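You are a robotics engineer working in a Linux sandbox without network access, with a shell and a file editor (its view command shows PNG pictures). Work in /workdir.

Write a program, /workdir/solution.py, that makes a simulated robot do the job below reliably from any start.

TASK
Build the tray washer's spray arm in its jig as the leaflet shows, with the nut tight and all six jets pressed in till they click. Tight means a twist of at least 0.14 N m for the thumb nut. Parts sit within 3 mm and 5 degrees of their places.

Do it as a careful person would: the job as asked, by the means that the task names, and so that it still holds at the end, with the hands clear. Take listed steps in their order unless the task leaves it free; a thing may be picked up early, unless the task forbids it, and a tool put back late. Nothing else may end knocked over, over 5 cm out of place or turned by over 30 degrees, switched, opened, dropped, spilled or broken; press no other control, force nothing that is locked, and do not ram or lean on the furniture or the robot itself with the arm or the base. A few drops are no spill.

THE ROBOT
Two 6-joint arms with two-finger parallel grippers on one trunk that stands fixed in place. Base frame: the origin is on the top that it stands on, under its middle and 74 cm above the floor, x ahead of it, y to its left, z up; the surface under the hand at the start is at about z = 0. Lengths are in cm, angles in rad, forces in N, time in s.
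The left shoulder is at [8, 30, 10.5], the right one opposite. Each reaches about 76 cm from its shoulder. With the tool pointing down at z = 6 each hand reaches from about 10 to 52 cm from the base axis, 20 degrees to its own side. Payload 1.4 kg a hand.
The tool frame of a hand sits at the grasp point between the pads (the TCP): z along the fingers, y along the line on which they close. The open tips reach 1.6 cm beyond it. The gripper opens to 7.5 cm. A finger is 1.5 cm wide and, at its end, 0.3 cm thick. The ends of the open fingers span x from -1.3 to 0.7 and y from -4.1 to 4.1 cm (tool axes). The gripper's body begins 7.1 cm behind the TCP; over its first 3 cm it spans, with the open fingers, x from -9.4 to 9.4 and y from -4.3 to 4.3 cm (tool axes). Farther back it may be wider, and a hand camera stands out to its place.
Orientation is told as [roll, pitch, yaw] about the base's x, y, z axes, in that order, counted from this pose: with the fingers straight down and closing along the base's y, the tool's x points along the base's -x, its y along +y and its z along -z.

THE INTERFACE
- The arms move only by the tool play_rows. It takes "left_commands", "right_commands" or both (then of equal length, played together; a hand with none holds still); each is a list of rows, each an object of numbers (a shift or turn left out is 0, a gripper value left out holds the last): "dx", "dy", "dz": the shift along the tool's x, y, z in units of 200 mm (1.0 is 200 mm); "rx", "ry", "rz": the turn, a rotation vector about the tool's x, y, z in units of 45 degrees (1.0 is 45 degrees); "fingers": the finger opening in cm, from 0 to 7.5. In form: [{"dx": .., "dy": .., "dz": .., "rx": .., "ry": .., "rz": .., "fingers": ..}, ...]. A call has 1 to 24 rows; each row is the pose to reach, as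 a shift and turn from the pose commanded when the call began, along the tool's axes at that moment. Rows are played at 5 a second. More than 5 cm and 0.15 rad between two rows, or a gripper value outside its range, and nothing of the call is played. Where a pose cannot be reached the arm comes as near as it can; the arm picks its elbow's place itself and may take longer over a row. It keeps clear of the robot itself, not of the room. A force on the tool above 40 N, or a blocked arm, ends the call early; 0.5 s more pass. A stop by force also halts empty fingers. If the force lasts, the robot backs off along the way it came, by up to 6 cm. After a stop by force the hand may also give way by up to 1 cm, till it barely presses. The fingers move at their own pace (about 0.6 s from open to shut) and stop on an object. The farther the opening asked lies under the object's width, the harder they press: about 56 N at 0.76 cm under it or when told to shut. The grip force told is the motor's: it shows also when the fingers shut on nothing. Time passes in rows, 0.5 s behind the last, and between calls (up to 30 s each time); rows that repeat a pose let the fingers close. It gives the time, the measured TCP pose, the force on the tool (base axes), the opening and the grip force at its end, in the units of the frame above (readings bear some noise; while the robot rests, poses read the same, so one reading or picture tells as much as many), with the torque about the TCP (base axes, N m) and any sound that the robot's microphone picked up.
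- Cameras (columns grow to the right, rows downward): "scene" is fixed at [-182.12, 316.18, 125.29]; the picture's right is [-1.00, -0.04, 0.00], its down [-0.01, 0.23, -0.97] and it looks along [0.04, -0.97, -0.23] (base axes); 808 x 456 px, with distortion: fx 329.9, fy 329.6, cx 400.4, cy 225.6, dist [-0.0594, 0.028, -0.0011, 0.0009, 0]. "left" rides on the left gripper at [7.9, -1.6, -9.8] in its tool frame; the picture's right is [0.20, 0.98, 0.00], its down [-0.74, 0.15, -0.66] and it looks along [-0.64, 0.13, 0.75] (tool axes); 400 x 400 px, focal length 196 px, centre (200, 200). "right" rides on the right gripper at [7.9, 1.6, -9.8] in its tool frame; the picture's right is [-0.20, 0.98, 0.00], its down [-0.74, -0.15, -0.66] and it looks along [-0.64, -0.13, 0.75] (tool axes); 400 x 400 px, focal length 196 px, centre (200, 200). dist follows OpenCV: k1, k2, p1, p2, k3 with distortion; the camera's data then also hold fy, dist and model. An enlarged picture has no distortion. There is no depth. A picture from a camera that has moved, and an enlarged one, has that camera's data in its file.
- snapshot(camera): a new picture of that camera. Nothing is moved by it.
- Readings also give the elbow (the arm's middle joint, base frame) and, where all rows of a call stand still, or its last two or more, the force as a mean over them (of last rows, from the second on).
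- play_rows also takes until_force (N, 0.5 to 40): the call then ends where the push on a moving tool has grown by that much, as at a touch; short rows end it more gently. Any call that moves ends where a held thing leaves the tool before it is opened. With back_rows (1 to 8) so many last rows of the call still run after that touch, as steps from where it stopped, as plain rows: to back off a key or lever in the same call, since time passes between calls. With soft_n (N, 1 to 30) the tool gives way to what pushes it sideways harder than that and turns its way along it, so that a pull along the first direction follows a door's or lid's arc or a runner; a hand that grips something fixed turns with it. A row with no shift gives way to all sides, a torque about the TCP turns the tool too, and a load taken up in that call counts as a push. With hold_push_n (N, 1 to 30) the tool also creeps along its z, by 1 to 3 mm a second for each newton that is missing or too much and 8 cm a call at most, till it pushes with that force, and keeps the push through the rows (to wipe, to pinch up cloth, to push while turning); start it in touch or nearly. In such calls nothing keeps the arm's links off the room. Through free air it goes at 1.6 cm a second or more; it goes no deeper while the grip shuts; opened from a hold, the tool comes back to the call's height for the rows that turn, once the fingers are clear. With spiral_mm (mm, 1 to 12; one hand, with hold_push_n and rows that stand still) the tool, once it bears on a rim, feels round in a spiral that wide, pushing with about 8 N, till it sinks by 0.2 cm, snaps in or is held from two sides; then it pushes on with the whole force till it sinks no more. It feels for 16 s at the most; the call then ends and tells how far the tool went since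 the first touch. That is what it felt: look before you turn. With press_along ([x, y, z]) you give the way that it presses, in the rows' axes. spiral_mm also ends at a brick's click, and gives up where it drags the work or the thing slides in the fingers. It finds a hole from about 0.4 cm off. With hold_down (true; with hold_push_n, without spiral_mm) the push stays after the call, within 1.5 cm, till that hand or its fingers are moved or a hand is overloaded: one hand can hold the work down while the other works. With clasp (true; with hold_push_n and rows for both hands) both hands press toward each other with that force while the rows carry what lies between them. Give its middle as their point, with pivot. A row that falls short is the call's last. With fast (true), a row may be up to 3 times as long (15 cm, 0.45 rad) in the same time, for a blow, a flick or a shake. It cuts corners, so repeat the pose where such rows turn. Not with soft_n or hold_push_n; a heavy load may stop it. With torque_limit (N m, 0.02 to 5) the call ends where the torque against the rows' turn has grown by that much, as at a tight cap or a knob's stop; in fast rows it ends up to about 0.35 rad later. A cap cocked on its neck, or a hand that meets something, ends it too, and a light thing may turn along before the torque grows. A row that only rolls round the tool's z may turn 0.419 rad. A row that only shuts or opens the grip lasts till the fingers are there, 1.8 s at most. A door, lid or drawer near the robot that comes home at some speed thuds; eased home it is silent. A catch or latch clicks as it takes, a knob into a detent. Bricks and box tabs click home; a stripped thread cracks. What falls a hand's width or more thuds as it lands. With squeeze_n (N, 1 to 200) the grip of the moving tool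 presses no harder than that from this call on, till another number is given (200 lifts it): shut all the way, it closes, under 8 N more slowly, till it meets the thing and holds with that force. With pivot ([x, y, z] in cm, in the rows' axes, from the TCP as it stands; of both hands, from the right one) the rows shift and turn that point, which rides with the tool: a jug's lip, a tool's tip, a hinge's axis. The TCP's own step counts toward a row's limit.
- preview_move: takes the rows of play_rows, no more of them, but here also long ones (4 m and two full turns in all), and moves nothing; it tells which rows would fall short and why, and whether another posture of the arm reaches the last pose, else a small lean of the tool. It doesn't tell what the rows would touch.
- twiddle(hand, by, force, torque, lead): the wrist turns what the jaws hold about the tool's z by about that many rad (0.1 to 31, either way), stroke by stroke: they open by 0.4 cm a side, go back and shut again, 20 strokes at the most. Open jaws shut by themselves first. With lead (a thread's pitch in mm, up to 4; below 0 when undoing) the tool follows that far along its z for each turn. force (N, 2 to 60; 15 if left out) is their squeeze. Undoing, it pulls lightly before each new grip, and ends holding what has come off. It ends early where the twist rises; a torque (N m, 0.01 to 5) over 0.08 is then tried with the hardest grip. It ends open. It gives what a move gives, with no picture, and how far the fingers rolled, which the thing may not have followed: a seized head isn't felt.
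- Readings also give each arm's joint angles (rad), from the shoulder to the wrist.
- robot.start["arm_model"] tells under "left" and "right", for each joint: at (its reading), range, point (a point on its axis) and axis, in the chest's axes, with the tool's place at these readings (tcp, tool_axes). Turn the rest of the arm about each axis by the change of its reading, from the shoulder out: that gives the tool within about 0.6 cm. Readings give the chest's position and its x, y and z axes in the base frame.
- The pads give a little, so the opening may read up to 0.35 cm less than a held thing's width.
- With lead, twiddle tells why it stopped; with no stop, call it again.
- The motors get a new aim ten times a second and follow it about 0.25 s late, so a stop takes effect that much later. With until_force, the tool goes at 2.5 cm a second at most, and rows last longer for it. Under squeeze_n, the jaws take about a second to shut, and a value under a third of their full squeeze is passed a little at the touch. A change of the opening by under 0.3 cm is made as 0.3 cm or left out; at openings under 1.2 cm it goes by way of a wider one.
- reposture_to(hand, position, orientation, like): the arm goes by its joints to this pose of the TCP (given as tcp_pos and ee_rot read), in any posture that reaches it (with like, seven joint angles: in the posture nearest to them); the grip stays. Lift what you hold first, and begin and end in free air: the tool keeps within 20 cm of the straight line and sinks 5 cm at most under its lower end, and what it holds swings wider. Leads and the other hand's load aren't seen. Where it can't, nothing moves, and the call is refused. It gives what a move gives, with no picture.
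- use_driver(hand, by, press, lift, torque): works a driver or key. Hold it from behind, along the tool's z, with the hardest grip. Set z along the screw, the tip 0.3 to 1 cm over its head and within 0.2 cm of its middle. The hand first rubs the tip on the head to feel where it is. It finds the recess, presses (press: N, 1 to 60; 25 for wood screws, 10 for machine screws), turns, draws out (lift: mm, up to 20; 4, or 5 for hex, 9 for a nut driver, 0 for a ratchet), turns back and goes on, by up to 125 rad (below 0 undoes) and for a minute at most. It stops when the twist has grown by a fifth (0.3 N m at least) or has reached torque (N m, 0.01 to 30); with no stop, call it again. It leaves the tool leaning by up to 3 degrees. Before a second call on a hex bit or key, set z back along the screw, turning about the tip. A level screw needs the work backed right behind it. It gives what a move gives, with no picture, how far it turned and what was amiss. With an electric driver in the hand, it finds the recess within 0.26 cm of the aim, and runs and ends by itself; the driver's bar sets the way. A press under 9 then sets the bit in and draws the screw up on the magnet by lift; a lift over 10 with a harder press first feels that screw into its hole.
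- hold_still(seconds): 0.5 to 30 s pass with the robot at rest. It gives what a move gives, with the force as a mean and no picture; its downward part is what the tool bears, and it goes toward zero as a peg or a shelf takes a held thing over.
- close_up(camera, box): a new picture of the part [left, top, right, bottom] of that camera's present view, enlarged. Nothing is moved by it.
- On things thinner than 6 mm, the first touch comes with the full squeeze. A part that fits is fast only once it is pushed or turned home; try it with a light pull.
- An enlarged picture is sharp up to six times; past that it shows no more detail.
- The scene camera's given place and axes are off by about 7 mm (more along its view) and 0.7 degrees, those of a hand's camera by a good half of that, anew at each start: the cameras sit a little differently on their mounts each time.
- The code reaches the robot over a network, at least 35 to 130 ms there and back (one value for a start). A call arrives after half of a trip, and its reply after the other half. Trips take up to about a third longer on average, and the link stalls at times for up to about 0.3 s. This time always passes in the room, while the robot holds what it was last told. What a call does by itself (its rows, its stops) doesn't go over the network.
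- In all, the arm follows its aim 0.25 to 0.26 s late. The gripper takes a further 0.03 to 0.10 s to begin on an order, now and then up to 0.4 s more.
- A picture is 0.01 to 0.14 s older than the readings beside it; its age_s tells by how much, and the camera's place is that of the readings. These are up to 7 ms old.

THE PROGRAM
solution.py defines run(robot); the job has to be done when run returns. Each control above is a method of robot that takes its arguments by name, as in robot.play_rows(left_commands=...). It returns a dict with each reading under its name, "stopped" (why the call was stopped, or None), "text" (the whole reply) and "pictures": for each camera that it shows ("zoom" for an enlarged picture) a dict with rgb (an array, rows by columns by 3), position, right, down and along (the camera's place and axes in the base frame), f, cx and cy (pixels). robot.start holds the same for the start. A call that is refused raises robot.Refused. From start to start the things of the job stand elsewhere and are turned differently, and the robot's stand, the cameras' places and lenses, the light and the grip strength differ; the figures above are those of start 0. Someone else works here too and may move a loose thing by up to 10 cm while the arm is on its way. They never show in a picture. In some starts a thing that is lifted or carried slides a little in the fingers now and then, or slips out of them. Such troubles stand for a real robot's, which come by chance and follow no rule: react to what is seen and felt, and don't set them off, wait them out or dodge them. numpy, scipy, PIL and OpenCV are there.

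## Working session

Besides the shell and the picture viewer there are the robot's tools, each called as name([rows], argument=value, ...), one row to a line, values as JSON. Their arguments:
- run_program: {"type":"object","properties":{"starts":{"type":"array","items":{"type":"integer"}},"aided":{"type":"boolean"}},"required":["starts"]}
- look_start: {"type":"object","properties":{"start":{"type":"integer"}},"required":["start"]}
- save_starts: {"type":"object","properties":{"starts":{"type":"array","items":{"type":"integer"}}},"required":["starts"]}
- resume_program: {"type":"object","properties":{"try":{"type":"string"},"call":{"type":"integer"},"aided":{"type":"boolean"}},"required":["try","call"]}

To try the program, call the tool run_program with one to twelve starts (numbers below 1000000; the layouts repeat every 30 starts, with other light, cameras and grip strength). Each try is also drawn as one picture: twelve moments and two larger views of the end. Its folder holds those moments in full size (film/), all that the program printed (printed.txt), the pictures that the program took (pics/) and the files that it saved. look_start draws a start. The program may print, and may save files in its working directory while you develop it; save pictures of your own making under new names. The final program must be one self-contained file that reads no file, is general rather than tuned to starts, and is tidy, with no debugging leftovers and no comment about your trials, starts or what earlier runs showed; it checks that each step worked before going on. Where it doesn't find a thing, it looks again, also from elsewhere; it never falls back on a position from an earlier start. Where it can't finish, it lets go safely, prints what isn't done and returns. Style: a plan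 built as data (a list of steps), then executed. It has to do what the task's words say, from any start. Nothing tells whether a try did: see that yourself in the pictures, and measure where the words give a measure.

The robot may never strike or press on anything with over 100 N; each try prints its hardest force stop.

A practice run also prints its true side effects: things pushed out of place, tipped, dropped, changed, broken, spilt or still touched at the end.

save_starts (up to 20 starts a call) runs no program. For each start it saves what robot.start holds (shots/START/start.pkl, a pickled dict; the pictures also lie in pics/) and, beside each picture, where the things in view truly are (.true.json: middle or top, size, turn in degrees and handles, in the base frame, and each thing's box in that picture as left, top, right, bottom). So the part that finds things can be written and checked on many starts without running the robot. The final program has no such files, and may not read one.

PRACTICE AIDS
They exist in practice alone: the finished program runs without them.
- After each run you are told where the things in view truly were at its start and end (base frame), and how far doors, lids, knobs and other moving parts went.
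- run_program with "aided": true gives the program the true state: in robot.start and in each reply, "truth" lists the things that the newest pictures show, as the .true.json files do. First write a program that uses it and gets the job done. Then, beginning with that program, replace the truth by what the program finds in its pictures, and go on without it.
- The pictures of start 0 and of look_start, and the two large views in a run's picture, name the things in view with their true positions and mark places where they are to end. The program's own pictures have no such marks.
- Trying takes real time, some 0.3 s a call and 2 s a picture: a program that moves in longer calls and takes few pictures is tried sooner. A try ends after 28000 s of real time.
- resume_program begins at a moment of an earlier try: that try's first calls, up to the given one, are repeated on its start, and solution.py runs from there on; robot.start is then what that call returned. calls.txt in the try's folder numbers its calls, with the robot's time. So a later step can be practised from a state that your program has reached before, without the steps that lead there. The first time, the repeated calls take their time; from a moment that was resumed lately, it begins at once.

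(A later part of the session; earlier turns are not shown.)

```bash
cd /workdir && cat src/e_finding.py
```

```text
# ------------------------------------------------------------------------------------------------
# Finding things in the pictures of a survey
# ------------------------------------------------------------------------------------------------

def calibrate_joints(belief, arms, pictures):
    """Estimates the joints' offsets from points of the room that show in two pictures."""
    sift, features = cv2.SIFT_create(contrastThreshold=0.02), []
    for picture in pictures:
        grey = cv2.cvtColor(picture.rgb, cv2.COLOR_RGB2GRAY)
        points, marks = sift.detectAndCompute(grey, picture.room().astype(np.uint8))
        features.append((picture.rays(np.array([p.pt for p in points]).reshape(-1, 2)), marks))
    matches = []
    for (i, (a, marks_a)), (j, (b, marks_b)) in itertools.combinations(enumerate(features), 2):
        if min(len(a), len(b)) > 5 and norm((pictures[i].camera - pictures[j].camera)[:3, 3]) > 3:
            pairs = cv2.BFMatcher().knnMatch(marks_a, marks_b, 2)
            good = [m for m, second in pairs if m.distance < 0.72 * second.distance]
            if len(good) > 5:
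                matches += [np.r_[i, j, a[m.queryIdx], b[m.trainIdx]] for m in good]
    matches = np.array(matches)

    def misses():
        cameras = np.array([picture.camera for picture in pictures])
        first, second = cameras[matches[:, 0].astype(int)], cameras[matches[:, 1].astype(int)]
        a = (first[:, :3, :3] @ matches[:, 2:5, None])[..., 0]
        b = (second[:, :3, :3] @ matches[:, 5:8, None])[..., 0]
        base = unit(first[:, :3, 3] - second[:, :3, 3])
        lines = np.c_[(np.cross(base, a)[:, None] @ second[:, :3, :2])[:, 0],
                      (np.cross(base, b)[:, None] @ first[:, :3, :2])[:, 0]]
        return pictures[0].f * np.sum(np.cross(base, a) * b, axis=1) / norm(lines, axis=1)

    estimates = [estimate for arm in arms for estimate in (arm.stand, arm.offset, arm.mount)]
    belief.absorb(lambda: misses() / 8, estimates, widths=(4, 2, 1, 0.5, 0.25, 0.2, 0.2))
    for arm in arms:
        arm.offset.loosen(0.008)


CELL = 0.4
GRID = np.stack(np.meshgrid(np.arange(-12, 88, CELL), np.arange(-80, 80, CELL), 1.0, indexing="ij"),
                axis=-1)[:, :, 0].astype(np.float32)


class TopView:
    """Pictures laid over a grid on the table, each weighed by how well it shows a cell."""

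    def __init__(self, pictures):
        self.pixels, self.weights = [], []
        for picture in pictures:
            points = carry(inv(picture.camera).astype(np.float32), GRID)
            pixels = picture.project(points).astype(np.float32)
            seen = picture.inside(pixels) & (points[..., 2] > 3)
            seen &= sample(picture.room().astype(np.uint8), pixels) > 0
            self.pixels.append(pixels)
            self.weights.append(seen * (30 / norm(points, axis=-1)) ** 4)

    def mean(self, images, doubt=0.01):
        """The mean of one image for each picture; nan in an image leaves that pixel out."""
        total, weight = 0, doubt
        for image, pixels, weights in zip(images, self.pixels, self.weights):
            values = sample(image, pixels)
            total = total + weights * np.nan_to_num(values)
            weight = weight + weights * np.isfinite(values)
        return total / weight

    def within(self, corners, margin):
        """The cells that lie within the outline of some points."""
        cells = (corners[:, :2] - GRID[0, 0, :2]) / CELL
        mask = np.zeros(GRID.shape[:2], np.uint8)
        cv2.fillConvexPoly(mask, cv2.convexHull(np.round(cells[:, ::-1]).astype(np.int32, order="C")), 1)
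        return cv2.distanceTransform(1 - mask, cv2.DIST_L2, 3) * CELL <= margin

    def matches(self, image, boxes, yaws, count):
        """The best (x, y, yaw) for a pattern of boxes (x0, x1, y0, y1, weight)."""
        xs, ys = np.meshgrid(*[np.arange(-62, 63) * CELL] * 2, indexing="ij")
        found = []
        for yaw in yaws:
            u, v = xs * np.cos(yaw) + ys * np.sin(yaw), ys * np.cos(yaw) - xs * np.sin(yaw)
            masks = [((u >= x0) & (u <= x1) & (v >= y0) & (v <= y1), weight)
                     for x0, x1, y0, y1, weight in boxes]
            pattern = sum(weight * mask / mask.sum() for mask, weight in masks)
            scores = cv2.filter2D(image, -1, pattern.astype(np.float32))
            for _ in range(2):
                cell = np.unravel_index(scores.argmax(), scores.shape)
                found.append((scores[cell], *GRID[cell][:2], yaw))
                cv2.circle(scores, (int(cell[1]), int(cell[0])), 20, -1, -1)
        best = []
        for _, x, y, yaw in sorted(found, reverse=True):
            if all(np.hypot(x - a, y - b) > 4 or abs(np.sin(yaw - c)) > 0.3 for a, b, c in best):
                best.append((x, y, yaw))
        return best[:count]


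def framed(length, width):
    """The pattern of a rectangle with free table round it."""
    a, b = length / 2, width / 2
    return [(-a, a, -b, b, 1), (-a, a, b + 0.6, b + 2, -0.35), (-a, a, -b - 2, -b - 0.6, -0.35),
            (a + 0.6, a + 2, -b, b, -0.15), (-a - 2, -a - 0.6, -b, b, -0.15)]


PATTERNS = {"jig": framed(30, 8), "tube": framed(36, 2.6), "holder": framed(15.2, 10),
            "leaflet": [(-9, -4, -21, 21, 1), (-12, -10, -21, 21, -0.5),
                        (-11, -7, 22, 24, -0.25), (-11, -7, -24, -22, -0.25)]}


TABLE_TINT = (-0.29, 0.03)                  # log red and log blue to green, where grey has none
FAINT = {("nut", 2): 1.16}                  # the collar of an upturned nut stands out little
BERTH = {"leaflet": 0.5, "pole": 0.3}       # extra room to keep from things
APART = 17                                  # the robot keeps a wrist so far from the other arm's axis

# Spreads along and about x, y and z: of a first sighting, and of what may happen to a thing unseen.
ROUGHLY = np.array([0.7, 0.7, 0.4, 0.06, 0.06, 0.3])
NUDGED = np.array([0.4, 0.4, 0.1, 0.02, 0.02, 0.1])
PROPPED = np.array([0.3, 0.3, 0.5, 0.03, 0.03, 0.02])
SLID = np.array([0.3, 0.03, 0.3, 0.01, 0.2, 0.02])
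SEATED = np.array([0.05, 0.05, 0.02, 0.002, 0.002, 0.003])


def room_among(things, points, spare):
    """For each row of points, the least room that they leave to some things, less their spare."""
    room = np.full(len(points), 5.0)
    for thing in things:
        corners, grown = thing.corners, 3 + spare[:, None]
        near = ((points > corners.min(0) - grown) & (points < corners.max(0) + grown)).all(-1)
        which, point = np.nonzero(near)
        if len(which):
            distance = thing.shape.distance(carry(inv(thing.pose), points[which, point]))
            np.minimum.at(room, which, distance - spare[point] - BERTH.get(thing.kind, 0))
    return room


class Scene:
    """All that is known of the arms and the things."""

    def __init__(self, start):
        self.belief = Belief()
        self.arms = [Arm(self.belief, start, name) for name in ("left", "right")]
        self.things = [Thing(self.belief, "pole", np.eye(4), 1e-3)]
        feet = [shift(*arm.foot[:2, 3]) for arm in self.arms]
        self.things += [Thing(self.belief, "foot", foot, 1e-3) for foot in feet]
        self.guards = [Thing(Belief(), "guard", foot, 0.0) for foot in feet]
        self.table, self.fallen = None, set()       # fallen: the kinds that may lie in any way
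        for arm in self.arms:
            data = start["pictures"][arm.name]
            arm.cast[1:] = Picture(arm, data).finger_tones()[1:]
            arm.cast[1:] += np.clip(Picture(arm, data).table_tones()[1:] - TABLE_TINT, -0.05, 0.05)
            arm.view = Picture(arm, data)
            self.measure_fingers(arm.view)

    def every(self, *kinds):
        return [thing for thing in self.things if thing.kind in kinds]

    def one(self, kind):
        return next(iter(self.every(kind)), None)

    def floor(self, spot):
        """The height of the top that a thing at this spot lies on."""
        tops = [(self.one("jig"), 0.6, PLATE), (self.one("holder"), 1.2, 2.4)]
        return max([top for thing, height, top in tops if thing and thing.shape.distance(
            carry(inv(thing.pose), [[spot[0], spot[1], height]]))[0] < 0], default=0.0)

    def fitted(self, *kinds):
        return [thing for kind in kinds for thing in self.every(kind) if thing.seat]

    def settle(self):
        """Takes the fitted parts to lie anywhere within the play of their seats."""
        for thing in self.fitted("axle", "ring", "tube", "nut", *JETS):
            self.belief.recast(thing, lambda: thing.seat.pose(thing.angle), thing.seat.things)
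            thing.stir(SEATED * (1 if thing.kind in ("axle", "tube") else 0.6))

    def blockers(self, picture, shape, T, but=()):
        """The shapes, with their poses in the camera's frame, that may hide one at this pose."""
        back, middle, found = inv(picture.camera), carry(T, shape.middle), picture.gripper()
        for other in self.things:
            place = back @ other.pose
            centre = carry(place, other.shape.middle)
            nearest = middle * np.clip(centre @ middle / (middle @ middle), 0, 1)
            if other not in but and norm(centre - nearest) < other.shape.radius + shape.radius:
                found.append((other.shape, place))
        return found

    def relation(self, picture, thing):
        """The pose of a thing in the camera's frame as a function, and what it depends on."""
        arm = picture.arm
        if thing.hand is arm:
            return lambda: inv(arm.mount.value) @ thing.value, [arm.mount, thing]
        return lambda: inv(picture.camera) @ thing.pose, arm.estimates + [thing]

    def fit(self, picture, thing):
        picture.arm.wander(picture.joints)
        relation, estimates = self.relation(picture, thing)
        T = relation()
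        doubt = 2 * self.belief.doubt(relation, estimates) + np.diag(np.repeat([0.04, 0.004], 3) ** 2)
        return (Fit.best if picture.enlarged else Fit)(
            picture, thing.shape, COLOURS.get(thing.kind), T, doubt,
            self.blockers(picture, thing.shape, T, [thing]))

    def accept(self, picture, thing, fit):
        relation, estimates = self.relation(picture, thing)
        residuals = fit.residuals()
        self.belief.absorb(lambda: residuals(relation()), estimates)

    def measure(self, picture, thing, least=0.5, slack=None):
        """Improves the estimates by a picture of a thing; tells whether it was there.  If it is not
        quite where it should be, slack() allows for what may have moved, for a second try."""
        def credit(fit):
            return fit.quality - 0.005 * max(fit.strain - 10, 0)

        fit = self.fit(picture, thing)
        strained = credit(fit) <= least or fit.strain > 14
        if slack and (strained or fit.quality < 0.92 and picture.enlarged):
            kept = self.belief.covariance.copy()
            slack()
            second = self.fit(picture, thing)
            if (credit(second) > max(least, credit(fit) + (-0.02 if strained else 0.07))
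                    and second.evidence > 0.93 * fit.evidence):
                fit = second
            else:
                self.belief.covariance = kept
        if credit(fit) > least:
            self.accept(picture, thing, fit)
        return credit(fit) > least

    def measure_fingers(self, picture):
        mount = picture.arm.mount
        fit = Fit(picture, gripper_shape(picture.gap), None, inv(mount.value),
                  self.belief.doubt(lambda: inv(mount.value), [mount]), [])
        if fit.quality > 0.5:
            residuals = fit.residuals()
            self.belief.absorb(lambda: residuals(inv(mount.value)), [mount])
        return fit.quality > 0.5

    def best_views(self, pictures, shape, place):
        """The pictures that show a good part of a thing, the best first."""
        ranked = []
        for picture in pictures:
            T = inv(picture.camera) @ place
            points = carry(T, shape.points[::1 + len(shape.points) // 80])
            seen = picture.inside(picture.project(points)) & (points[:, 2] > 3)
            for other, where in self.blockers(picture, shape, T):
                if other is not shape:
                    seen &= ~other.hides(carry(inv(where), points), inv(where)[:3, 3], 0)
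            if seen.mean() > 0.3:
                ranked.append((seen.mean() ** 2 * picture.f / norm(points.mean(0)), picture))
        return [picture for _, picture in sorted(ranked, key=lambda entry: -entry[0])]

    def find_large(self, pictures):
        """Finds those of the large things that are not known yet."""
        top = TopView(pictures)
        taken = top.mean([2 * p.shows("grey") - 1 for p in pictures]).astype(np.float32) / 2
        if self.table is None:
            bare = (cv2.blur(taken, (9, 9)) < -0.35).astype(np.uint8)
            _, labels, sizes, _ = cv2.connectedComponentsWithStats(bare)
            large = (sizes[labels, cv2.CC_STAT_AREA] > 2500) & (bare > 0)
            self.table = top.within(GRID[large], 2.5)
        for kind, pattern in PATTERNS.items():
            if self.one(kind):
                continue
            for thing in self.things:
                taken[top.within(thing.corners, 0.5)] = -0.1
            yaws = np.arange(0, 2 * PI if kind == "leaflet" else PI, PI / 45)
            thing, tried = Thing(self.belief, kind, np.eye(4), 1.0), []
            if kind == "tube" and kind in self.fallen:
                thing.shape = ROLLED_TUBE
            spread = (1.2, 1.2, 0.01 if kind in ("jig", "tube") else 0.3, 0.002, 0.002, 0.04)
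            for x, y, yaw in top.matches(taken, pattern, yaws, 3):
                thing.put(spot_at(x, y, yaw), spread)
                views = self.best_views(pictures, thing.shape, thing.pose)
                fits = [self.fit(picture, thing).quality for picture in views[:4]]
                tried.append((sum(fits) / max(len(fits), 2), thing.pose, views))
            quality, place, views = max(tried, key=lambda entry: entry[0])
            say("#", kind, np.array([t[0] for t in tried]))
            if quality > 0.35:
                thing.put(place, spread)
                self.things.append(thing)
                for picture in views[:12]:
                    self.measure(picture, thing, 0.4)

    def unexplained(self, picture, colour, but=()):
        """How far pixels are of a colour; nan where the gripper or a known thing is in view."""
        back = inv(picture.camera)
        known = [(thing.shape, back @ thing.pose) for thing in self.things if thing not in but
                 and not (thing.kind in ("jig", "holder") and colour in HUES)]
        return np.where(picture.room() & ~picture.cover(known, 2), picture.shows(colour), np.nan)

    def recognise(self, pictures, kinds, spot, reach, but=()):
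        """The (quality, kind, pose) of the small thing that shows within reach of a spot."""
        colour, guesses, floor = COLOURS[kinds[0]], [], self.floor(spot)
        views = []
        for picture in pictures:
            share = picture.shows(colour)
            open_share = self.unexplained(picture, colour, but)
            views.append((picture, np.where(np.isnan(open_share), 0.3 * share - 0.3, 2 * share - 1)
                          .astype(np.float32), inv(picture.camera)))
        for kind in kinds:
            for number, rest in enumerate(RESTS[kind]):
                upright = abs(rest[2, 2]) > 0.99 and kind != "stopper"
                for yaw in np.arange(24 if not upright else 1 if kind in ROUND else 6) * PI / 12:
                    place = spot_at(spot[0], spot[1], yaw, floor) @ rest
                    score, middle, spots = 0.0, carry(place, SHAPES[kind].middle), []
                    for picture, signs, back in views:
                        seen = carry(back, middle)
                        scale = picture.f / norm(seen)
                        area, step = picture.best_overlap(signs, SHAPES[kind], back @ place,
                                                          reach * scale)
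                        score += area / scale ** 2
                        spots.append(picture.ground(picture.project(seen) + step, middle[2]))
                    guesses.append((score, kind, number, yaw, (spots[0] - middle)[:2] + spot[:2]))
        guesses.sort(key=lambda guess: -guess[0])
        tried, (picture, _, back) = [], views[0]
        for score, kind, number, yaw, (x, y) in guesses:
            share = max(score, 0) / max(guesses[0][0], 1e-6)
            alike = [t[4] for t in tried if t[1] == kind and t[3] == number]
            if (share > 0.5 or not tried) and len(alike) < 3 and all(np.cos(yaw - np.array(alike)) < 0.8):
                place = spot_at(x, y, yaw, self.floor((x, y))) @ RESTS[kind][number]
                root = np.kron(np.eye(2), place[:3, :3].T) * (0.3, 0.3, 0.4, 0.06, 0.06, 0.15)
                fit = Fit(picture, SHAPES[kind], colour, back @ place, root @ root.T,
                          self.blockers(picture, SHAPES[kind], back @ place, but))
                odds = 1.0 if number == 0 else 0.95 if kind in self.fallen else 0.8
                odds *= FAINT.get((kind, number), 1.0)
                tried.append((fit.quality * share * odds, kind, place, number, yaw))
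        say("#   ", ["%s%d %.2f %d" % (t[1], t[3], t[0], np.degrees(t[4]))
                     for t in sorted(tried, key=lambda t: -t[0])[:4]])
        return max(tried, key=lambda entry: entry[0])[:3]

    def identify(self, pictures, thing):
        """Finds anew of which kind a small thing is, and how it lies, from close pictures; gives how
        well that fits."""
        kinds, place = [kind for kind in COLOURS if COLOURS[kind] == COLOURS[thing.kind]], thing.pose
        if COLOURS[thing.kind] in HUES or not self.floor(thing.middle):
            _, thing.kind, place = self.recognise(pictures, kinds, thing.middle, 2.0, [thing])
        picture, thing.shape, tried = pictures[0], SHAPES[thing.kind], []
        ray = (picture.camera - place)[:3, 3]
        for raised, height, tilt, odds in ((0, 0.02, 0.005, 1), (0.4, 0.4, 0.2, 0.9),
                                           (1.4, 0.5, 0.2, 0.88)):
            spread = (0.4, 0.4, height, tilt, tilt, 0.15)
            thing.put(pose(raised * ray / ray[2]) @ place, spread)
            fit = self.fit(picture, thing)
            lowest = carry(picture.camera @ fit.pose, thing.shape.corners)[:, 2].min()
            tried.append((odds * fit.quality * (lowest > -1.2), fit, thing.value, spread))
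        quality, fit, place, spread = max(tried, key=lambda entry: entry[0])
        thing.put(place, spread)
        thing.stir((1, 1, 0, 0, 0, 0.5))
        if quality > 0.5:
            self.accept(picture, thing, fit)
        return quality

    def tube_spot(self, pictures, tube):
        """The frame of the spot that the tube lies on, from where its ends show and what is under it."""
        along, axis = np.arange(-360, 361) * TUBE_END / 180, tube.pose[:3, 0]
        votes = np.zeros(len(along))
        for picture in pictures:
            line = carry(inv(picture.camera), tube.middle + TUBE_SIDE / 2 * Z + along[:, None] * axis)
            pixels = picture.project(line)
            grey = sample(self.unexplained(picture, "grey", [tube]).astype(np.float32), pixels)
            votes += (picture.inside(pixels) & (line[:, 2] > 3)) * np.nan_to_num(grey - 0.5)
        best = np.argmax(np.convolve(votes, np.ones(361), "same") - 0.5 * abs(along))
        spot = spot_at(*(tube.middle + along[best] * axis)[:2], np.arctan2(axis[1], axis[0]))
        points = np.vstack([0.999 * TUBE_END * np.array([X, -X])] + [
            carry(inv(spot) @ base.pose, base.shape.points) for base in self.every("jig", "holder")])
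        points = points[(abs(points[:, :2]) < (TUBE_END, TUBE_SIDE / 2 - 0.3)).all(1)]
        (a, _, low), (b, _, high) = points[points[:, 0] < 0].T[..., None], points[points[:, 0] > 0].T
        slopes = (high - low) / (b - a)
        props = np.unravel_index(np.argmax(low - slopes * a), slopes.shape)
        say("# tube spot", along[best], (low - slopes * a)[props], slopes[props])
        return spot @ shift(z=(low - slopes * a)[props]) @ turn(-Y * np.arctan(slopes[props]))

    def identify_tube(self, pictures, tube):
        """Finds where the tube lies, and from its holes on which side if it may have fallen."""
        def holes_shown(picture, rest):
            T, score = inv(picture.camera) @ tube.pose @ rest, 0.0
            for x, side in [(0, -1)] + [(x, 1) for x in sum(HOLES.values(), (0,))]:
                points = carry(T, [(x + way, 0, TUBE_SIDE * (side > 0))
                                   for way in (0, -0.4, 0.4, -1.5, 1.5)])
                pixels, facing = picture.project(points), -side * T[:3, 2] @ unit(points[0])
                if (facing > 0.3 and picture.inside(pixels).all()
                        and sample(picture.room().astype(np.uint8), pixels).all()):
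                    light = sample(picture.tones(1), pixels)[:, 0]
                    darker = ramp(light[3:].min() - light[:3].min(), 0.2, 0.6)
                    score += (darker - 0.5) * facing ** 2 * (1 if x else 2.5)
            return score

        if "tube" not in self.fallen:
            return float(self.measure(pictures[0], tube, 0.4, lambda: tube.stir(NUDGED)))
        tube.shape = ROLLED_TUBE
        for _ in range(2):
            tube.put(self.tube_spot(pictures, tube), (0.6, 0.6, 0.02, 0.002, 0.002, 0.04))
            found = self.measure(pictures[0], tube, 0.4, lambda: tube.stir(PROPPED))
        scores = [sum(holes_shown(picture, rest) for picture in pictures) for rest in RESTS["tube"]]
        say("# holes", found, np.array(scores))
        tube.put(tube.pose @ RESTS["tube"][np.argmax(scores)], (0.3, 0.3, 0.1, 0.005, 0.005, 0.02))
        tube.shape = ROLLED_TUBE if tube.rest else SHAPES["tube"]
        return float(found)

    def find_small(self, pictures, colours):
        """Adds the small things of these colours that show and are not known yet."""
        top = TopView(pictures)
        allowed = self.table.copy()
        for thing in self.every("pole", "foot", "leaflet"):
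            allowed &= ~top.within(thing.corners, 0.5)
        for colour in colours:
            left, kinds = allowed.copy(), [k for k in COLOURS if COLOURS[k] == colour]
            for _ in range(12):
                missing = [k for k in kinds if len(self.every(k)) < COUNTS[k]]
                if not missing:
                    break
                votes = top.mean([self.unexplained(p, colour) for p in pictures]).astype(np.float32)
                if colour in ("white", "black"):
                    votes = cv2.blur(votes, (6, 6)) - 1.5 * cv2.blur(votes, (21, 21))
                else:
                    votes = cv2.blur(votes, (3, 3))
                cell = np.unravel_index((votes * left).argmax(), votes.shape)
                spot = GRID[cell].astype(float)
                if votes[cell] * left[cell] < 0.15:
                    break
                left &= norm(GRID - spot, axis=-1) > 1.2
                views = self.best_views(pictures, SHAPES["nut"], shift(*spot[:2], self.floor(spot)))
                if views:
                    quality, kind, place = self.recognise(views[:3], kinds, spot, 2.0)
                    say("#", colour, spot, round(votes[cell], 2), kind, round(quality, 2))
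                    if quality > 0.35:
                        self.things.append(Thing(self.belief, kind, place, ROUGHLY))

    def find_on_tops(self, pictures, kind):
        """Looks by its outline alone for a part on the jig or the holder."""
        thing, tried = Thing(self.belief, kind, np.eye(4), 1.0), []
        for base in self.every("jig", "holder"):
            xs, ys = (np.arange(0.7 - half, half, 1.4) for half in base.shape.half[:2])
            for x, y, _ in carry(base.pose, list(itertools.product(xs, ys, [0]))):
                thing.put(shift(x, y, self.floor((x, y))), (0.4, 0.4, 0.02, 0.005, 0.005, 0.005))
                views = self.best_views(pictures, thing.shape, thing.pose)[:2]
                fits = [self.fit(picture, thing) for picture in views]
                if fits:
                    tried.append((np.mean([fit.quality * ramp(fit.expected, 60, 100) for fit in fits]),
                                  views[0].camera @ fits[0].pose))
        say("# tops", kind, np.sort([t[0] for t in tried])[-8:])
        quality, place = max(tried, key=lambda entry: entry[0], default=(0, None))
        if quality > 0.72:
            thing.put(place, ROUGHLY)
            self.things.append(thing)

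    def missing(self):
        """The colours of which a part is not known."""
        return list(dict.fromkeys(COLOURS[k] for k in COUNTS if len(self.every(k)) < COUNTS[k]))

    def loose(self):
        return [t for t in self.every("tube", *COUNTS) if t.seat is None and t.hand is None]

    def off_site(self, thing):
        """How far a part lies from where the work is done; the axle and the tube may lie there."""
        if thing.kind in ("axle", "tube"):
            return np.inf
        return SITE.distance(carry(inv(self.one("jig").pose), thing.corners)).min()

    def neighbour(self, thing, within):
        """The loose part that lies nearest to a thing, if any lies within a distance."""
        points = carry(thing.pose, thing.shape.points[::3])
        gaps = {other: other.shape.distance(carry(inv(other.pose), points)).min()
                for other in self.loose() if other is not thing}
        return min((other for other in gaps if gaps[other] < within), key=gaps.get, default=None)

    def blame_neighbour(self, thing, within):
        other = self.neighbour(thing, within)
        if other:
            other.in_the_way = True

    def is_gone(self, picture, thing):
        """Whether the picture shows a thing's place well, but not its colour there."""
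        T = inv(picture.camera) @ thing.pose
        middle = carry(T, thing.shape.middle)
        if middle[2] < 5 or norm(middle) > 35 or not picture.inside(picture.project(middle), 15):
            return False
        whole = picture.cover([(thing.shape, T)])
        nearer = [(shape, place) for shape, place in self.blockers(picture, thing.shape, T, [thing])
                  if shape.hides(carry(inv(place) @ T, thing.shape.points[::10]),
                                 inv(place)[:3, 3], 0).mean() > 0.2]
        free = whole & picture.room() & ~picture.cover(nearer)
        colour = COLOURS.get(thing.kind, "grey")
        for other in set(HUES) - {colour}:
            free &= picture.shows(other) < 0.5
        return free.sum() > 0.6 * whole.sum() and belongs(picture.tones(1), colour)[free].mean() < 0.25

    def review(self, pictures, but=None):
        """Brings what is known up to date with some pictures of the camera's whole view."""
        for picture in pictures:
            for thing in self.every(*PATTERNS):
                if thing.hand is None and self.best_views([picture], thing.shape, thing.pose):
                    fixed = thing.kind == "jig" or thing.seat
                    slack = picture.arm.stray if fixed else functools.partial(thing.stir, 2 * NUDGED)
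                    self.measure(picture, thing, 0.55, slack)
            for thing in self.loose():
                if thing is not but and self.is_gone(picture, thing):
                    say("# gone", thing.kind, thing.middle)
                    self.things.remove(thing)
        if not all(map(self.one, PATTERNS)):
            self.find_large(pictures)
        if self.missing():
            self.find_small(pictures, self.missing())

    def room(self, points, spare, but):
        return room_among([t for t in self.things if t.hand is None and t not in but], points, spare)

    def clearance(self, arm, joints, gaps, load=None, but=()):
        """For each posture, the room that the arm leaves to the table, and to the things."""
        links = arm.chain.links(joints + arm.offset.value + arm.drift.value)
        stand = arm.stand.value @ inv(arm.foot)
        tools = stand @ links[-1] @ arm.chain.tool
        points, opening, spare = arm.body
        points = points + np.broadcast_to(gaps, len(joints))[:, None, None] * opening
        guarded = room_among(self.guards, carry(arm.chain.forward(joints), points[:, ::3]),
                             np.where(opening[::3, 1], 2.0, 1.0))
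        wrists = (links[3] @ np.r_[arm.chain.wrist, 1])[:, :2]
        other = next(other for other in self.arms if other is not arm)
        guarded = np.minimum(guarded, norm(wrists - other.foot[:2, 3], axis=1) - APART)
        if load is not None:
            extra = carry(load.value, load.shape.points[::1 + len(load.shape.points) // 150])
            points = np.concatenate([points, np.broadcast_to(extra, (len(joints),) + extra.shape)], 1)
            spare = np.r_[spare, np.zeros(len(extra))]
        elbow, bend = arm.chain.point[2:4]
        balls = [(links[3], arm.chain.wrist), (links[2], bend), (links[2], (elbow + bend) / 2)]
        balls = np.stack([(stand @ link @ np.r_[point, 1])[:, :3] for link, point in balls], 1)
        points, spare = np.concatenate([carry(tools, points), balls], 1), np.r_[spare, 5, 5, 5]
        return (points[..., 2] - spare).min(1), np.minimum(self.room(points, spare, but), guarded)
```

```bash
cd /workdir && cat src/f_planning.py
```

```text
# ------------------------------------------------------------------------------------------------
# Grasps, seats, and the choice among them
# ------------------------------------------------------------------------------------------------

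DOWN = turn(Y * PI)
LIFT = 3.5                                      # the straight way down to a grasp and up from it

LEANS = (0, -0.2, 0.2, -0.4, 0.4, -0.6, 0.6, -0.75)     # above 0 the camera is lifted

# tool is the tool's pose in the thing's frame, laid its pose in the frame of a spot on the table
# when it lays the thing down there.  A square grasp turns the thing into line with the pads.
Grasp = collections.namedtuple("Grasp", "tool laid width cost square")


def tool_at(x, y, z, yaw, lean):
    """The pose of a tool with its pads at a point, or as low as its fingers' ends may go."""
    hand = DOWN @ turn(Y * lean) @ pose(-PAD)
    ends = carry(hand, [(FINGER[0, 1], 0, TIP), (FINGER[0, 2], 0, TIP)])
    return spot_at(x, y, yaw, max(z, 0.25 - ends[:, 2].min())) @ hand


def span(points, margin=0.0):
    """Of points in the tool's frame, those that the fingers meet on either side as they shut."""
    back = TIP + margin - points[:, 2]
    points = points[(back > 0) & (points[:, 0] < FINGER[0, 1] + margin) & (
        points[:, 0] > np.interp(back, FINGER[:, 0], FINGER[:, 2]) - margin)]
    y = points[:, 1] if len(points) else np.zeros(0)
    return points[y < y.min(initial=9) + 0.06], points[y > y.max(initial=-9) - 0.06]


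@functools.lru_cache(maxsize=None)
def grasps(kind):
    """The grasps with which a part that lies in its usual way can be fitted."""
    yaws, both, rest = np.arange(24) * PI / 12, (0, PI), RESTS[kind][0]
    if kind in ("axle", "ring", "nut"):
        z, width = {"axle": (3.4, 1.6), "ring": (0.6, 3.4), "nut": (1.1, 3.04)}[kind]
        ways = [(0, yaw, lean, 0) for yaw in yaws for lean in LEANS[:1 if kind == "nut" else 5]]
    elif kind == "tube":
        z, width = TUBE_SIDE / 2, TUBE_SIDE
        ways = [(x, yaw, lean, abs(x) / 3) for x in (0, -2.5, 2.5, -5, 5) for yaw in both
                for lean in LEANS[:5]]
    elif kind == "stopper":
        z, width = 0.94, 2.56
        ways = [(x, PI, lean, 0) for x, lean in ((-1.12, 0.4), (-1.06, 0.2), (-0.97, 0), (-1.25, -0.2))]
        ways += [(-1.5, PI, -0.38, 0.4), (-1.36, 0, -0.4, 0.2), (-1.19, 0, -0.5, 0),
                 (-1.05, 0, -0.6, 0.2)]
    else:
        z, width = JETS[kind]["radius"], 2 * JETS[kind]["radius"]
        ways = [(0.3, PI, lean, 2.2 + 4 * lean) for lean in (-0.55, -0.65, -0.73)]
    found = [(tool_at(x, 0, z, yaw, lean), cost + 1.5 * lean ** 2) for x, yaw, lean, cost in ways]
    return [Grasp(inv(rest) @ tool, tool, width, cost, True) for tool, cost in found]


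def righted(kind, rest, tool, yaw, lean):
    """The pose of a tool that sets a toppled thing down so that it falls toward its usual rest; None
    if there is none.  The tube is rolled over an edge, the others are tipped between the pads."""
    shape, spot = SHAPES[kind], turn(Z * yaw)
    turns = ([turn(X * roll) for roll in (-1, 1)] if kind == "tube"
             else [turn(spot[:3, 1] * (end - lean)) for end in LEANS])
    tip = min(turns, key=lambda rotation: off_rest(kind, rotation @ rest))
    gain = {"tube": 0.95, "ring": 0.7, "nut": 1.3 if rest[2, 2] < -0.5 else 0.95}.get(kind, 1.15)
    if off_rest(kind, tip @ rest) > max(off_rest(kind, rest) - gain, 0.12):
        return None
    x, y, _ = carry(tip @ rest, shape.middle)
    return shift(-x, -y, -carry(tip @ rest, shape.corners)[:, 2].min()) @ tip @ tool


@functools.lru_cache(maxsize=None)
def pinches(kind, number):
    """Grasps from all sides of a thing in one of its rests: those that serve to lay it somewhere
    else as it is, and those that tip it over toward its usual rest."""
    shape, rest, plain, tipping = SHAPES[kind], RESTS[kind][number], [], []
    points, middle = carry(rest, shape.points), carry(rest, shape.middle)
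    offsets = np.linspace(-0.66, 0.66, 7) * min(shape.half.max(), 12)
    rises = (0.6,) if kind == "tube" and number else (0, 0.35)
    for yaw, offset, rise, lean in itertools.product(np.arange(24) * PI / 12, offsets, rises, LEANS):
        x, y, _ = middle + offset * turn(Z * yaw)[:3, 0]
        tool = tool_at(x, y, middle[2] + rise, yaw, lean)
        local = carry(inv(tool), points)
        (near, far), wider = span(local, -0.1), span(local, 0.2)
        if min(len(near), len(far)) == 0:
            continue
        low, high = wider[0][:, 1].min(), wider[1][:, 1].max()
        width, along = far[:, 1].max() - near[:, 1].min(), tool[:3, :3].T @ turn(Z * yaw)[:3, 0]
        apart = max((near @ along).min() - (far @ along).max(),
                    (far @ along).min() - (near @ along).max(), 0)
        slant = max(apart / max(width, 0.1), (high - low - width) / 0.6)
        if not 1.2 < width < 6 or slant > 0.55:
            continue
        tool = tool @ shift(y=(low + high) / 2)
        cost = 0.2 + 1.5 * lean ** 2 + 2 * rise + 4 * slant + 0.3 * abs(offset) + 0.1 * width
        plain.append(Grasp(inv(rest) @ tool, tool, high - low, cost, False))
        laid = righted(kind, rest, tool, yaw, lean) if number else None
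        if laid is not None:
            tipping.append(plain[-1]._replace(laid=laid))
    return plain, tipping


class Seat:
    """Where a part ends: its pose on a base, about the axis of a pivot, and how it gets there.

    The part may be turned about its z by any of the turns, and goes in along way, a direction in
    its frame.  clear, mouth and stop are lengths before the end: there it is free of everything,
    there it has to be in line, and there a light push ends.  A firm fit goes on under a hard push."""

    def __init__(self, base, place, turns, way, clear, mouth=None, stop=0.0, pivot=None, firm=False):
        self.base, self.pivot, self.place, self.turns = base, pivot or base, place, turns
        self.way, self.clear, self.mouth, self.stop = way, clear, mouth or clear, stop
        self.firm, self.limit = firm, 0.12 if firm else stop + min((self.mouth - stop) / 2, 0.7)

    def pose(self, angle, before=0.0):
        frame = pose(self.pivot.pose[:3, 3], self.base.pose[:3, :3])
        return frame @ self.place @ turn(Z * angle) @ pose(-before * self.way)

    @property
    def direction(self):
        return self.pose(0)[:3, :3] @ self.way

    def way_left(self, thing):
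        return (self.pose(0) - thing.pose)[:3, 3] @ self.direction

    @property
    def things(self):
        return list(dict.fromkeys([self.base, self.pivot]))


def seats_for(scene, kind):
    """The seats of a kind of part that are still free."""
    jig, axle, tube = (scene.one(name) for name in ("jig", "axle", "tube"))
    any_turn = np.arange(48 if kind in JETS else 24) * PI / (24 if kind in JETS else 12)
    if kind == "axle":
        seats = [Seat(jig, shift(z=PLATE), np.arange(4) * PI / 2, -Z, 1.0)]
    elif kind == "ring":
        seats = [Seat(jig, shift(z=1.4), any_turn, -Z, 5.4, 3.9, pivot=axle)]
    elif kind == "tube":
        seats = [Seat(jig, shift(z=SEAT - PLATE), (0, PI), -Z, 4.2, 2.7, pivot=axle)]
    elif kind == "nut":
        seats = [Seat(jig, shift(z=5.3), any_turn, -Z, 1.5, stop=0.75, pivot=axle)]
    elif kind == "stopper":
        seats = [Seat(tube, turn(Z * end) @ shift(-TUBE_END, 0, TUBE_SIDE / 2), (0,), X, PLUG,
                      stop=PLUG - 0.5, firm=True) for end in (0, PI)]
    else:
        length = JETS[kind]["length"]
        seats = [Seat(tube, shift(x, 0, TUBE_SIDE), any_turn, -Z, length, stop=length - 0.7, firm=True)
                 for x in HOLES[kind]]
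    taken = [thing.pose[:3, 3] for thing in scene.fitted(kind)]
    return [seat for seat in seats if all(norm(seat.pose(0)[:3, 3] - spot) > 2.5 for spot in taken)]


Move = collections.namedtuple("Move", "cost arm grasp spot")
NO_MOVE = Move(np.inf, None, None, None)


def cheapest(entries):
    return min(entries, key=lambda entry: entry[0])


class Planner:
    """Chooses the hand and the grasp for a part, and where to lay it down if none leads home."""

    def __init__(self, scene):
        self.scene = scene

    def rate(self, arm, tools, gaps, retreat, but, quick=False, push=None, leeway=0.0, margin=0.7):
        """The cost of bringing the tool to each pose from that pose plus a retreat; inf if it fails.
        Less room than a margin costs; with leeway the fingers may even seem to graze things."""
        away = tools.copy()
        away[:, :3, 3] += retreat
        joints, joints_away = arm.joints_for(tools), arm.joints_for(away)
        room = np.minimum(arm.chain.room(joints), arm.chain.room(joints_away))
        if push is not None:
            room = np.minimum(room, arm.chain.room(joints + arm.chain.lead(joints, push)) + 0.1)
        costs = np.where(room > 0.04 - 0.2 * leeway, 3.5 * ramp(room, 0.3, 0) ** 2, np.inf)
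        if quick:
            return costs
        gaps, least = np.broadcast_to(gaps, len(tools)), np.full(len(tools), np.inf)
        for postures, wider in ((joints, 0.7), (joints, 0), ((joints + joints_away) / 2, 0.7),
                                (joints_away, 0.7)):
            chosen = np.flatnonzero(np.isfinite(costs))
            for some in np.split(chosen, range(200, len(chosen), 200)) if len(chosen) else ():
                table, things = self.scene.clearance(arm, postures[some], gaps[some] + wider, but=but)
                least[some] = np.minimum(least[some], things)
                costs[some[(table < -0.05) | (things < 0.03 - leeway)]] = np.inf
        chosen = np.isfinite(costs)
        sight = carry((tools + away)[chosen] / 2, np.linspace(arm.mount.value[:3, 3], PAD, 12)[:-2])
        costs[chosen] += 4 * ramp(self.scene.room(sight, np.zeros(10), but), 0.6, 0)
        return costs + 3 * ramp(least, margin, 0) ** 2 + 10 * ramp(least, 0, -1)

    @staticmethod
    def leeway(thing):
        return min(0.12 * thing.setbacks, 0.5)

    def at_spots(self, arm, thing, spots, chosen, quick):
        """The costs of taking or laying down a thing, for each of the spots and grasps."""
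        tools = spots[:, None] @ np.array([grasp.laid for grasp in chosen])
        gaps = np.tile([grasp.width for grasp in chosen], len(spots))
        costs = self.rate(arm, tools.reshape(-1, 4, 4), gaps, LIFT * Z, [thing], quick)
        return costs.reshape(len(spots), -1)

    def at_seat(self, arm, thing, seat, holds, width, leeway=0.0):
        """The costs of fitting a thing, for each of the seat's turns and each hold."""
        tools = np.array([seat.pose(angle) for angle in seat.turns])[:, None] @ holds
        costs = self.rate(arm, tools.reshape(-1, 4, 4), width, -seat.direction * (seat.clear + 1.2),
                          [thing], push=28 * seat.direction if seat.firm else None,
                          leeway=leeway + self.leeway(thing), margin=0.35)
        return costs.reshape(len(tools), -1)

    def free_spots(self, thing):
        """Spots on the table to lay a thing down, and a cost for how crowded each is."""
        points = GRID[::7, ::7][cv2.erode(self.scene.table.astype(np.uint8),
                                          np.ones((31, 31)))[::7, ::7] > 0].astype(float)
        points = points[(points[:, 0] > 12) & (points[:, 0] < 52)]
        spots = np.array([spot_at(x, y, k * PI / 6) for x, y, _ in points for k in range(12)])
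        outline = carry(spots @ RESTS[thing.kind][0],
                        thing.shape.points[::1 + len(thing.shape.points) // 25])
        site = SITE.distance(carry(inv(self.scene.one("jig").pose), outline.reshape(-1, 3)))
        room = np.minimum(self.scene.room(outline, np.full(outline.shape[1], 2.0), [thing]) + 2,
                          site.reshape(len(spots), -1).min(1))
        return spots[room > 2], 1.5 * ramp(room[room > 2], 5, 2)

    def homeward(self, thing, seats):
        """The (cost, arm, grasp) of each way to fit a thing; without seats, a guess."""
        table, found = grasps(thing.kind), []
        holds = np.array([grasp.tool for grasp in table])
        for arm in self.scene.arms:
            costs = [self.at_seat(arm, thing, seat, holds, table[0].width).min(0) for seat in seats]
            costs = np.min(costs, axis=0) if seats else np.zeros(len(table))
            found += [(cost + grasp.cost, arm, grasp) for cost, grasp in zip(costs, table)]
        return found

    def first_seats(self, thing, seats):
        """Those of some seats whose filling bars the way to the others least."""
        def cost(seat):
            return min(cheapest(self.homeward(thing, [seat]))[0], 9)

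        costs, tolls = {seat: cost(seat) for seat in seats}, {}
        for seat in seats:
            self.scene.things.append(Thing(Belief(), thing.kind, seat.pose(0), 0.0))
            tolls[seat] = sum(cost(other) - costs[other] for other in seats if other is not seat)
            self.scene.things.pop()
        say("# seats", np.array(list(costs.values())), np.array(list(tolls.values())))
        return [seat for seat in seats if tolls[seat] < min(tolls.values()) + 0.7]

    def takes(self, thing, ways):
        """Adds to the (cost, arm, grasp) of some ways the cost of taking a thing where it lies."""
        found = []
        for arm in self.scene.arms:
            own = [way for way in ways if way[1] is arm and np.isfinite(way[0])]
            if own:
                holds = np.array([way[2].tool for way in own])
                costs = self.rate(arm, thing.pose @ holds, [way[2].width for way in own], LIFT * Z,
                                  [thing], leeway=self.leeway(thing))
                for hold in (hold for other, hold in thing.tried if other is arm):
                    costs += 2 * np.exp(-norm((holds - hold)[:, :3, :3], axis=(1, 2)) ** 2 / 0.3)
                found += [(way[0] + cost, *way[1:]) for way, cost in zip(own, costs)]
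        return found

    def plan(self, thing, seats=()):
        """The best Move toward one of the seats; without seats, toward a free spot."""
        onward, direct = self.homeward(thing, seats), NO_MOVE
        if seats and thing.rest == 0:
            direct = cheapest([NO_MOVE] + [Move(*way, None) for way in self.takes(thing, onward)])
        say("# plan", thing.kind, thing.rest, thing.middle, "home", cheapest(onward)[0], "direct",
            direct.cost)
        if direct.cost < 3 or np.isinf(cheapest(onward)[0]):
            return direct
        plain, tipping = ([(grasp.cost, arm, grasp) for arm in self.scene.arms for grasp in some]
                          for some in pinches(thing.kind, thing.rest))
        move = self.detour(thing, self.takes(thing, tipping if thing.rest else plain), onward)
        if thing.rest and move.arm is None:
            onward = [(cost, arm, grasp._replace(laid=RESTS[thing.kind][thing.rest] @ grasp.tool))
                      for cost, arm, grasp in tipping]
            move = self.detour(thing, self.takes(thing, plain), onward)
        return cheapest([move, direct])

    def detour(self, thing, ways, onward):
        """The best Move to a spot on the table, given the (cost, arm, grasp) of each way to hold a
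        thing now, and of each way to fit it."""
        spots, crowding = self.free_spots(thing)

        def legs(options, some, quick):
            rows = [(np.full(len(some), np.inf), None, None)]
            for arm in self.scene.arms:
                chosen = sorted((way for way in options if way[1] is arm and np.isfinite(way[0])),
                                key=lambda way: way[0])[:16]
                if chosen:
                    there = self.at_spots(arm, thing, spots[some], [way[2] for way in chosen], quick)
                    rows += [(way[0] + there[:, k], *way[1:]) for k, way in enumerate(chosen)]
            costs = np.array([row[0] for row in rows])
            return costs.min(0), [rows[k][1:] for k in costs.argmin(0)]

        def totals(some, quick):
            (first, how), (second, _) = legs(ways, some, quick), legs(onward, some, quick)
            nearer = 20 + 0.2 * norm(spots[some, :2, 3] - (25, 0), axis=1)
            way = 0.01 * norm(spots[some, :3, 3] - thing.middle, axis=1)
            return first + np.minimum(second, nearer) + crowding[some] + way + 2, how

        rough, best = totals(np.arange(len(spots)), True)[0], NO_MOVE
        order = np.argsort(rough)[:min(240, np.isfinite(rough).sum())]
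        for some in np.split(order, range(24, len(order), 24)) if len(order) else ():
            if rough[some[0]] > best.cost - 0.5:
                break
            costs, how = totals(some, False)
            k = costs.argmin()
            best = cheapest([best, Move(costs[k], *how[k], spots[some[k]])])
        say("# detour", best.cost, best.arm and (best.arm.name, best.spot[:2, 3], best.grasp.cost,
                                                 best.grasp.width))
        return best

    def stroke(self, nut, hold):
        """The arm that turns the nut best, and the turns of its stroke."""
        turns, found = -0.11 * np.arange(115), []
        tools = np.array([nut.seat.pose(angle) for angle in turns]) @ hold
        for arm in self.scene.arms:
            costs = self.rate(arm, tools, 4.0, Z, [nut, *self.scene.every("tube")],
                              leeway=0.25 + self.leeway(nut))
            free = np.isfinite(costs)
            for run in np.split(np.arange(len(turns)), np.flatnonzero(np.diff(free)) + 1):
                found.append((np.sum(costs[run] / 5 - 1), arm, turns[run[1:-2]]))
        return cheapest(found)[1:]

    def opening(self, arm, thing, grasp):
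        """The opening of the fingers that leaves the most room to a thing and its neighbours."""
        spare = np.arange(0.4, 2.1, 0.2)
        joints = np.tile(arm.joints_for(thing.pose @ grasp.tool), (len(spare), 1))
        room = self.scene.clearance(arm, joints, grasp.width + spare, but=[thing])[1]
        return min(grasp.width + spare[np.minimum(room + 0.1, spare / 2).argmax()], 7.5)

    def best_seat(self, arm, thing, seats):
        """The (cost, seat, turn) at which a held thing is fitted best."""
        found = []
        for seat in seats:
            costs = self.at_seat(arm, thing, seat, inv(thing.value)[None], arm.gap, 0.2)[:, 0]
            found.append((costs.min(), seat, seat.turns[costs.argmin()]))
        return cheapest(found)

    def viewpoint(self, thing, earlier=(), distances=(7, 10, 15, 20)):
        """The arm, and the pose of its tool, that give a good look at a thing, and another than
        from some earlier places."""
        leans = (0, 0.3, -0.3, 0.6, -0.6, 0.9, -0.9)
        options = list(itertools.product(np.arange(16) * PI / 8, leans, distances))
        tools = np.array([pose(thing.middle) @ turn(Z * yaw) @ DOWN @ turn(Y * lean)
                          @ shift(-1.5, 0, -distance) for yaw, lean, distance in options])
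        found, outline = [], carry(thing.pose, thing.shape.points[::1 + len(thing.shape.points) // 40])
        for arm in self.scene.arms:
            joints = arm.joints_for(tools)
            usable = np.flatnonzero(arm.chain.room(joints) > 0.05)
            if not len(usable):
                continue
            room = np.min(self.scene.clearance(arm, joints[usable], 6.0), axis=0)
            for k in usable[room > 1.5]:
                eye = (tools[k] @ arm.mount.value)[:3, 3]
                hidden = sum(other.shape.hides(carry(inv(other.pose), outline),
                                               carry(inv(other.pose), eye), -0.05).mean()
                             for other in self.scene.things if other is not thing
                             and norm(other.middle - thing.middle) < other.shape.radius + 8)
                ray = unit(eye - thing.middle)
                alike = sum(ramp(ray @ unit(place - thing.middle), 0.7, 1) for place in earlier)
                if thing.kind == "tube" and "tube" in self.scene.fallen:
                    hidden += ramp(abs(np.cross(thing.pose[:3, 0], ray)[2]), 0.55, 0.2)
                found.append((0.15 * options[k][2] + 4 * abs(ray[2] - 0.9) + 6 * hidden + 5 * alike
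                              + 0.2 * abs(joints[k] - arm.joints).max(), arm, tools[k]))
        for _, arm, tool in sorted(found, key=lambda entry: entry[0])[:24:4]:
            if self.route(arm, arm.joints_for(tool), 7.5, None) is not None:
                return arm, tool
        return None, None

    def route(self, arm, goal, gap, load):
        """Postures that lead from the present one to a goal with room all round; None if none do."""
        start, rng = arm.joints, np.random.default_rng(0)
        ends = np.min(self.scene.clearance(arm, np.array([start, goal]), gap, load), axis=0)

        def judge(vias):
            path = rows_along(arm.chain, [start, *vias, goal], 2.5)
            if arm.chain.room(np.array(vias)).min() < min(0.0, arm.chain.room(start)):
                return np.inf, vias
            room = np.min(self.scene.clearance(arm, path, gap, load), axis=0)
            steps = np.arange(len(path))
            wanted = np.minimum(3, np.minimum(ends[0] + 0.8 * (steps + 1), ends[1] + 0.8 * steps[::-1]))
            barred = room < np.minimum(0.4 * wanted, wanted - 0.5) - 0.1
            return 0.1 * len(path) + np.sum(np.maximum(wanted - room, 0) ** 2) + 100 * barred.any(), vias

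        raised = np.eye(6)[1]
        lifts = ((0, 0), (0.2, 0), (0, 0.2), (0.2, 0.2), (0.45, 0.45), (0.1, 0.1), (0.1, 0))
        options = [[start - a * raised, goal - b * raised] for a, b in lifts]
        best = judge(options[0])
        if best[0] > 0.1 * len(rows_along(arm.chain, [start, goal], 2.5)) + 0.2:
            tucked = [np.r_[q[0], -0.2, 1.8, 1.2, PI / 2, q[5]] for q in (start, goal)]
            options.append([options[3][0], *tucked, options[3][1]])
            best = cheapest(map(judge, options))
        for attempt in range(150):
            if best[0] < (8 if attempt < 30 else 100):
                break
            vias = best[1] if len(best[1]) > 2 else [best[1][0], sum(best[1]) / 2, best[1][1]]
            shaken = [q + rng.normal(0, 0.25, 6) * (rng.random() < 0.5) for q in vias]
            best = cheapest([best, judge(shaken)])
        say("# route", round(best[0], 1), attempt, len(best[1]), ends)
        return rows_along(arm.chain, [start, *best[1], goal], 3.5) if best[0] < 100 else None


def rows_along(chain, postures, step):
    """Postures along a polygon, no more than a step and 0.13 rad of the tool apart."""
    rows = []
    for a, b in zip(postures, postures[1:]):
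        tools = chain.forward(np.linspace(a, b, 9))
        shifts = norm(np.diff(tools[:, :3, 3], axis=0), axis=1)
        turns = norm(np.diff(tools[:, :3, :3], axis=0), axis=(1, 2)) / np.sqrt(2)
        count = int(np.ceil(8 * max(shifts.max() / step, turns.max() / 0.125) - 1e-6))
        rows += list(np.linspace(a, b, count + 1)[1:])
    return np.array(rows or [postures[-1]])
```

```bash
cd /workdir && cat dev/tiltstat.py; cat dev/story.sh; cat dev/tr.sh; cat dev/replay.py | head -80; ls runs | tail -30 | tr '\n' ' '
```

```text
import glob,ast,sys,re
for d in sorted(sum((glob.glob('/workdir/runs/%s_*'%r) for r in sys.argv[1:]),[])):
    T={}
    for l in open(d+'/truth.txt'):
        n,r=l.split(' ',1); T[int(n)]=r
    step=None; out=[]; L=open(d+'/log.txt').read().split('\n'); q=0
    for i,l in enumerate(L):
        if 'MARK STEP' in l: step=int(l.split()[3])
        if 'fit stopper' in l: q=l.split()[4]
        if 'MARK aimed' in l and step in(7,8):
            n=int(l.split()[0]); k=max(c for c in T if c<=n)
            s=[t for t in ast.literal_eval(T[k]) if 'stopper' in t[0] and t[1][2]>4]
            tube=[t for t in ast.literal_eval(T[k]) if 'tube' in t[0]]
            if tube: s=sorted(s,key=lambda t:-sum((a-b)**2 for a,b in zip(t[1],tube[0][1])))
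            P=[]
            for m in L[i+1:]:
                if 'eased' in m or 'MARK' in m: break
                if '#  push' in m: P.append((float(m.split()[3]),float(m.split()[5])))
            f=[a for a,b in P if b>0.6]
            out.append('t%s q%s F%d'%(s[0][3] if s else '?',q,max(f or [0])))
    print(d[-9:].split('start')[-1],' '.join(out),end=' | ')
#!/bin/bash
# story.sh RUN FROM TO : short story
awk -v a=$2 -v b=${3:-99999} '$1>=a && $1<=b' /workdir/runs/$1/log.txt | grep -E "MARK STEP|TROUBLE|DROP|# plan|# detour|\['|# grip|holes|gone|# (white|black|yellow|red|blue|tube) |REPLY [^N]" | sed -E "s/np.float64//g; s/ +/ /g; s/# //; s/TROUBLE.*Trouble\(/T /; s/([0-9]\.[0-9]{2})[0-9]+/\1/g; s/array//; s/ clock.*//; s/\[ /[/g" | cut -c1-${W:-110}
#!/bin/bash
# tr.sh RUNPREFIX : troubles of all runs
for d in $(ls -d /workdir/runs/$1_start* | sort -t t -k3 -n); do echo "== $(basename $d) hops $(grep -c '# hop' $d/log.txt) picks $(grep -c '# grip' $d/log.txt)"; grep -E "TROUBLE|REPLY [^N]|thud" $d/log.txt | sed -E "s/ # TROUBLE//; s/Trouble\(//; s/\)$//" | awk '{n=$1; $1=""; if($0==p){c++}else{if(p!="")print f p (c>1?" x"c:""); p=$0; f=n; c=1}} END{if(p!="")print f p (c>1?" x"c:"")}' | grep -v -i "torque" | cut -c1-130 | head -${2:-12}; done
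exec(open('/workdir/dev/lib2.py').read())
import ast
class Halt(BaseException): pass
class Fake:
    class Refused(Exception): pass
    def __init__(s,run,at,upto):
        d='/workdir/runs/%s/'%run; s.n,s.upto,s.R=at,upto,{}
        files=sorted((f for f in glob.glob(d+'pics/*.png') if not os.path.basename(f).startswith('000')),key=lambda f:int(os.path.basename(f).split('_')[0]))
        for l in open(d+'replies.txt'):
            n,c=l.split()[:2]; s.R[int(n)]=(c,l,files.pop(0) if c in('snapshot','close_up') else None)
    def __getattr__(s,control):
        def f(**kw):
            s.n+=1
            if s.n>s.upto: raise Halt
            if s.n not in s.R: raise s.Refused('x')
            c,l,file=s.R[s.n]
            if c!=control: print('DIVERGED at',s.n,c,control); raise Halt
            text=l[l.index('} ')+2:].replace(' | ','\n'); r=dict(text=text,stopped=next((x for x in text.split('\n') if x.startswith('stopped')),None))
            for x in text.split('\n'):
                k,_,v=x.partition(': ')
                try: r[k]=ast.literal_eval(v.strip())
                except Exception: pass
            if file:
                J=json.load(open(file[:-3]+'json')); J['rgb']=cv2.imread(file)[:,:,::-1]; r['pictures']={'zoom':J,kw['camera']:J}
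            return r
        return f
Body.call=_call; mark=lambda *a:0
FITS=[]
_Fit=Fit.__init__
def replay(run,upto,keep=lambda n:False):
    """runs the program on the recorded replies from the last step's start up to a call; FITS gets (call,picture,thing,problem,fit)"""
    m=[(int(l.split()[0]),int(l.split()[3])) for l in open('/workdir/runs/%s/log.txt'%run) if 'MARK STEP' in l and int(l.split()[0])<upto][-1]
    B=state(run,m[0]); B.robot=R=Fake(run,m[0],upto)
    for t in B.scene.things: t.__dict__.setdefault('angle',0.)
    def fit(self,picture,thing):
        f=_fit(self,picture,thing)
        if keep(R.n) and f.expected>=30:
            rel,es=self.relation(picture,thing); T=rel()
            FITS.append((R.n,picture,thing,(picture,thing.shape,COLOURS.get(thing.kind),T,2*self.belief.doubt(rel,es)+np.diag(np.repeat([0.04,0.004],3)**2),self.blockers(picture,thing.shape,T,[thing])),f))
        return f
    Scene.fit=fit
    try: execute(B,PLAN[m[1]:])
    except Halt: pass
    Scene.fit=_fit
    return B
def show(F,sc=1):
    n,p,t,pr,f=F; d=six(inv(pr[3])@f.pose); print(n,t.kind,'q %.2f strain %.1f'%(f.quality,f.strain),'step',d[:3],np.degrees(d[3:]),'sd',np.sqrt(np.diag(pr[4]))*np.repeat([1,57],3))
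    return [draw(p,[(pr[1],T,pr[5])],sc) for T in (pr[3],f.pose)]
042_start83 042_start84 042_start85 043_start82 044_start82 045_start81 046_start86 046_start87 046_start88 046_start89 046_start90 046_start91 046_start92 046_start93 046_start94 046_start95 046_start96 046_start97 047_start101 047_start102 047_start103 047_start104 047_start105 047_start106 047_start120 047_start123 047_start153 047_start183 047_start90 047_start93 
```

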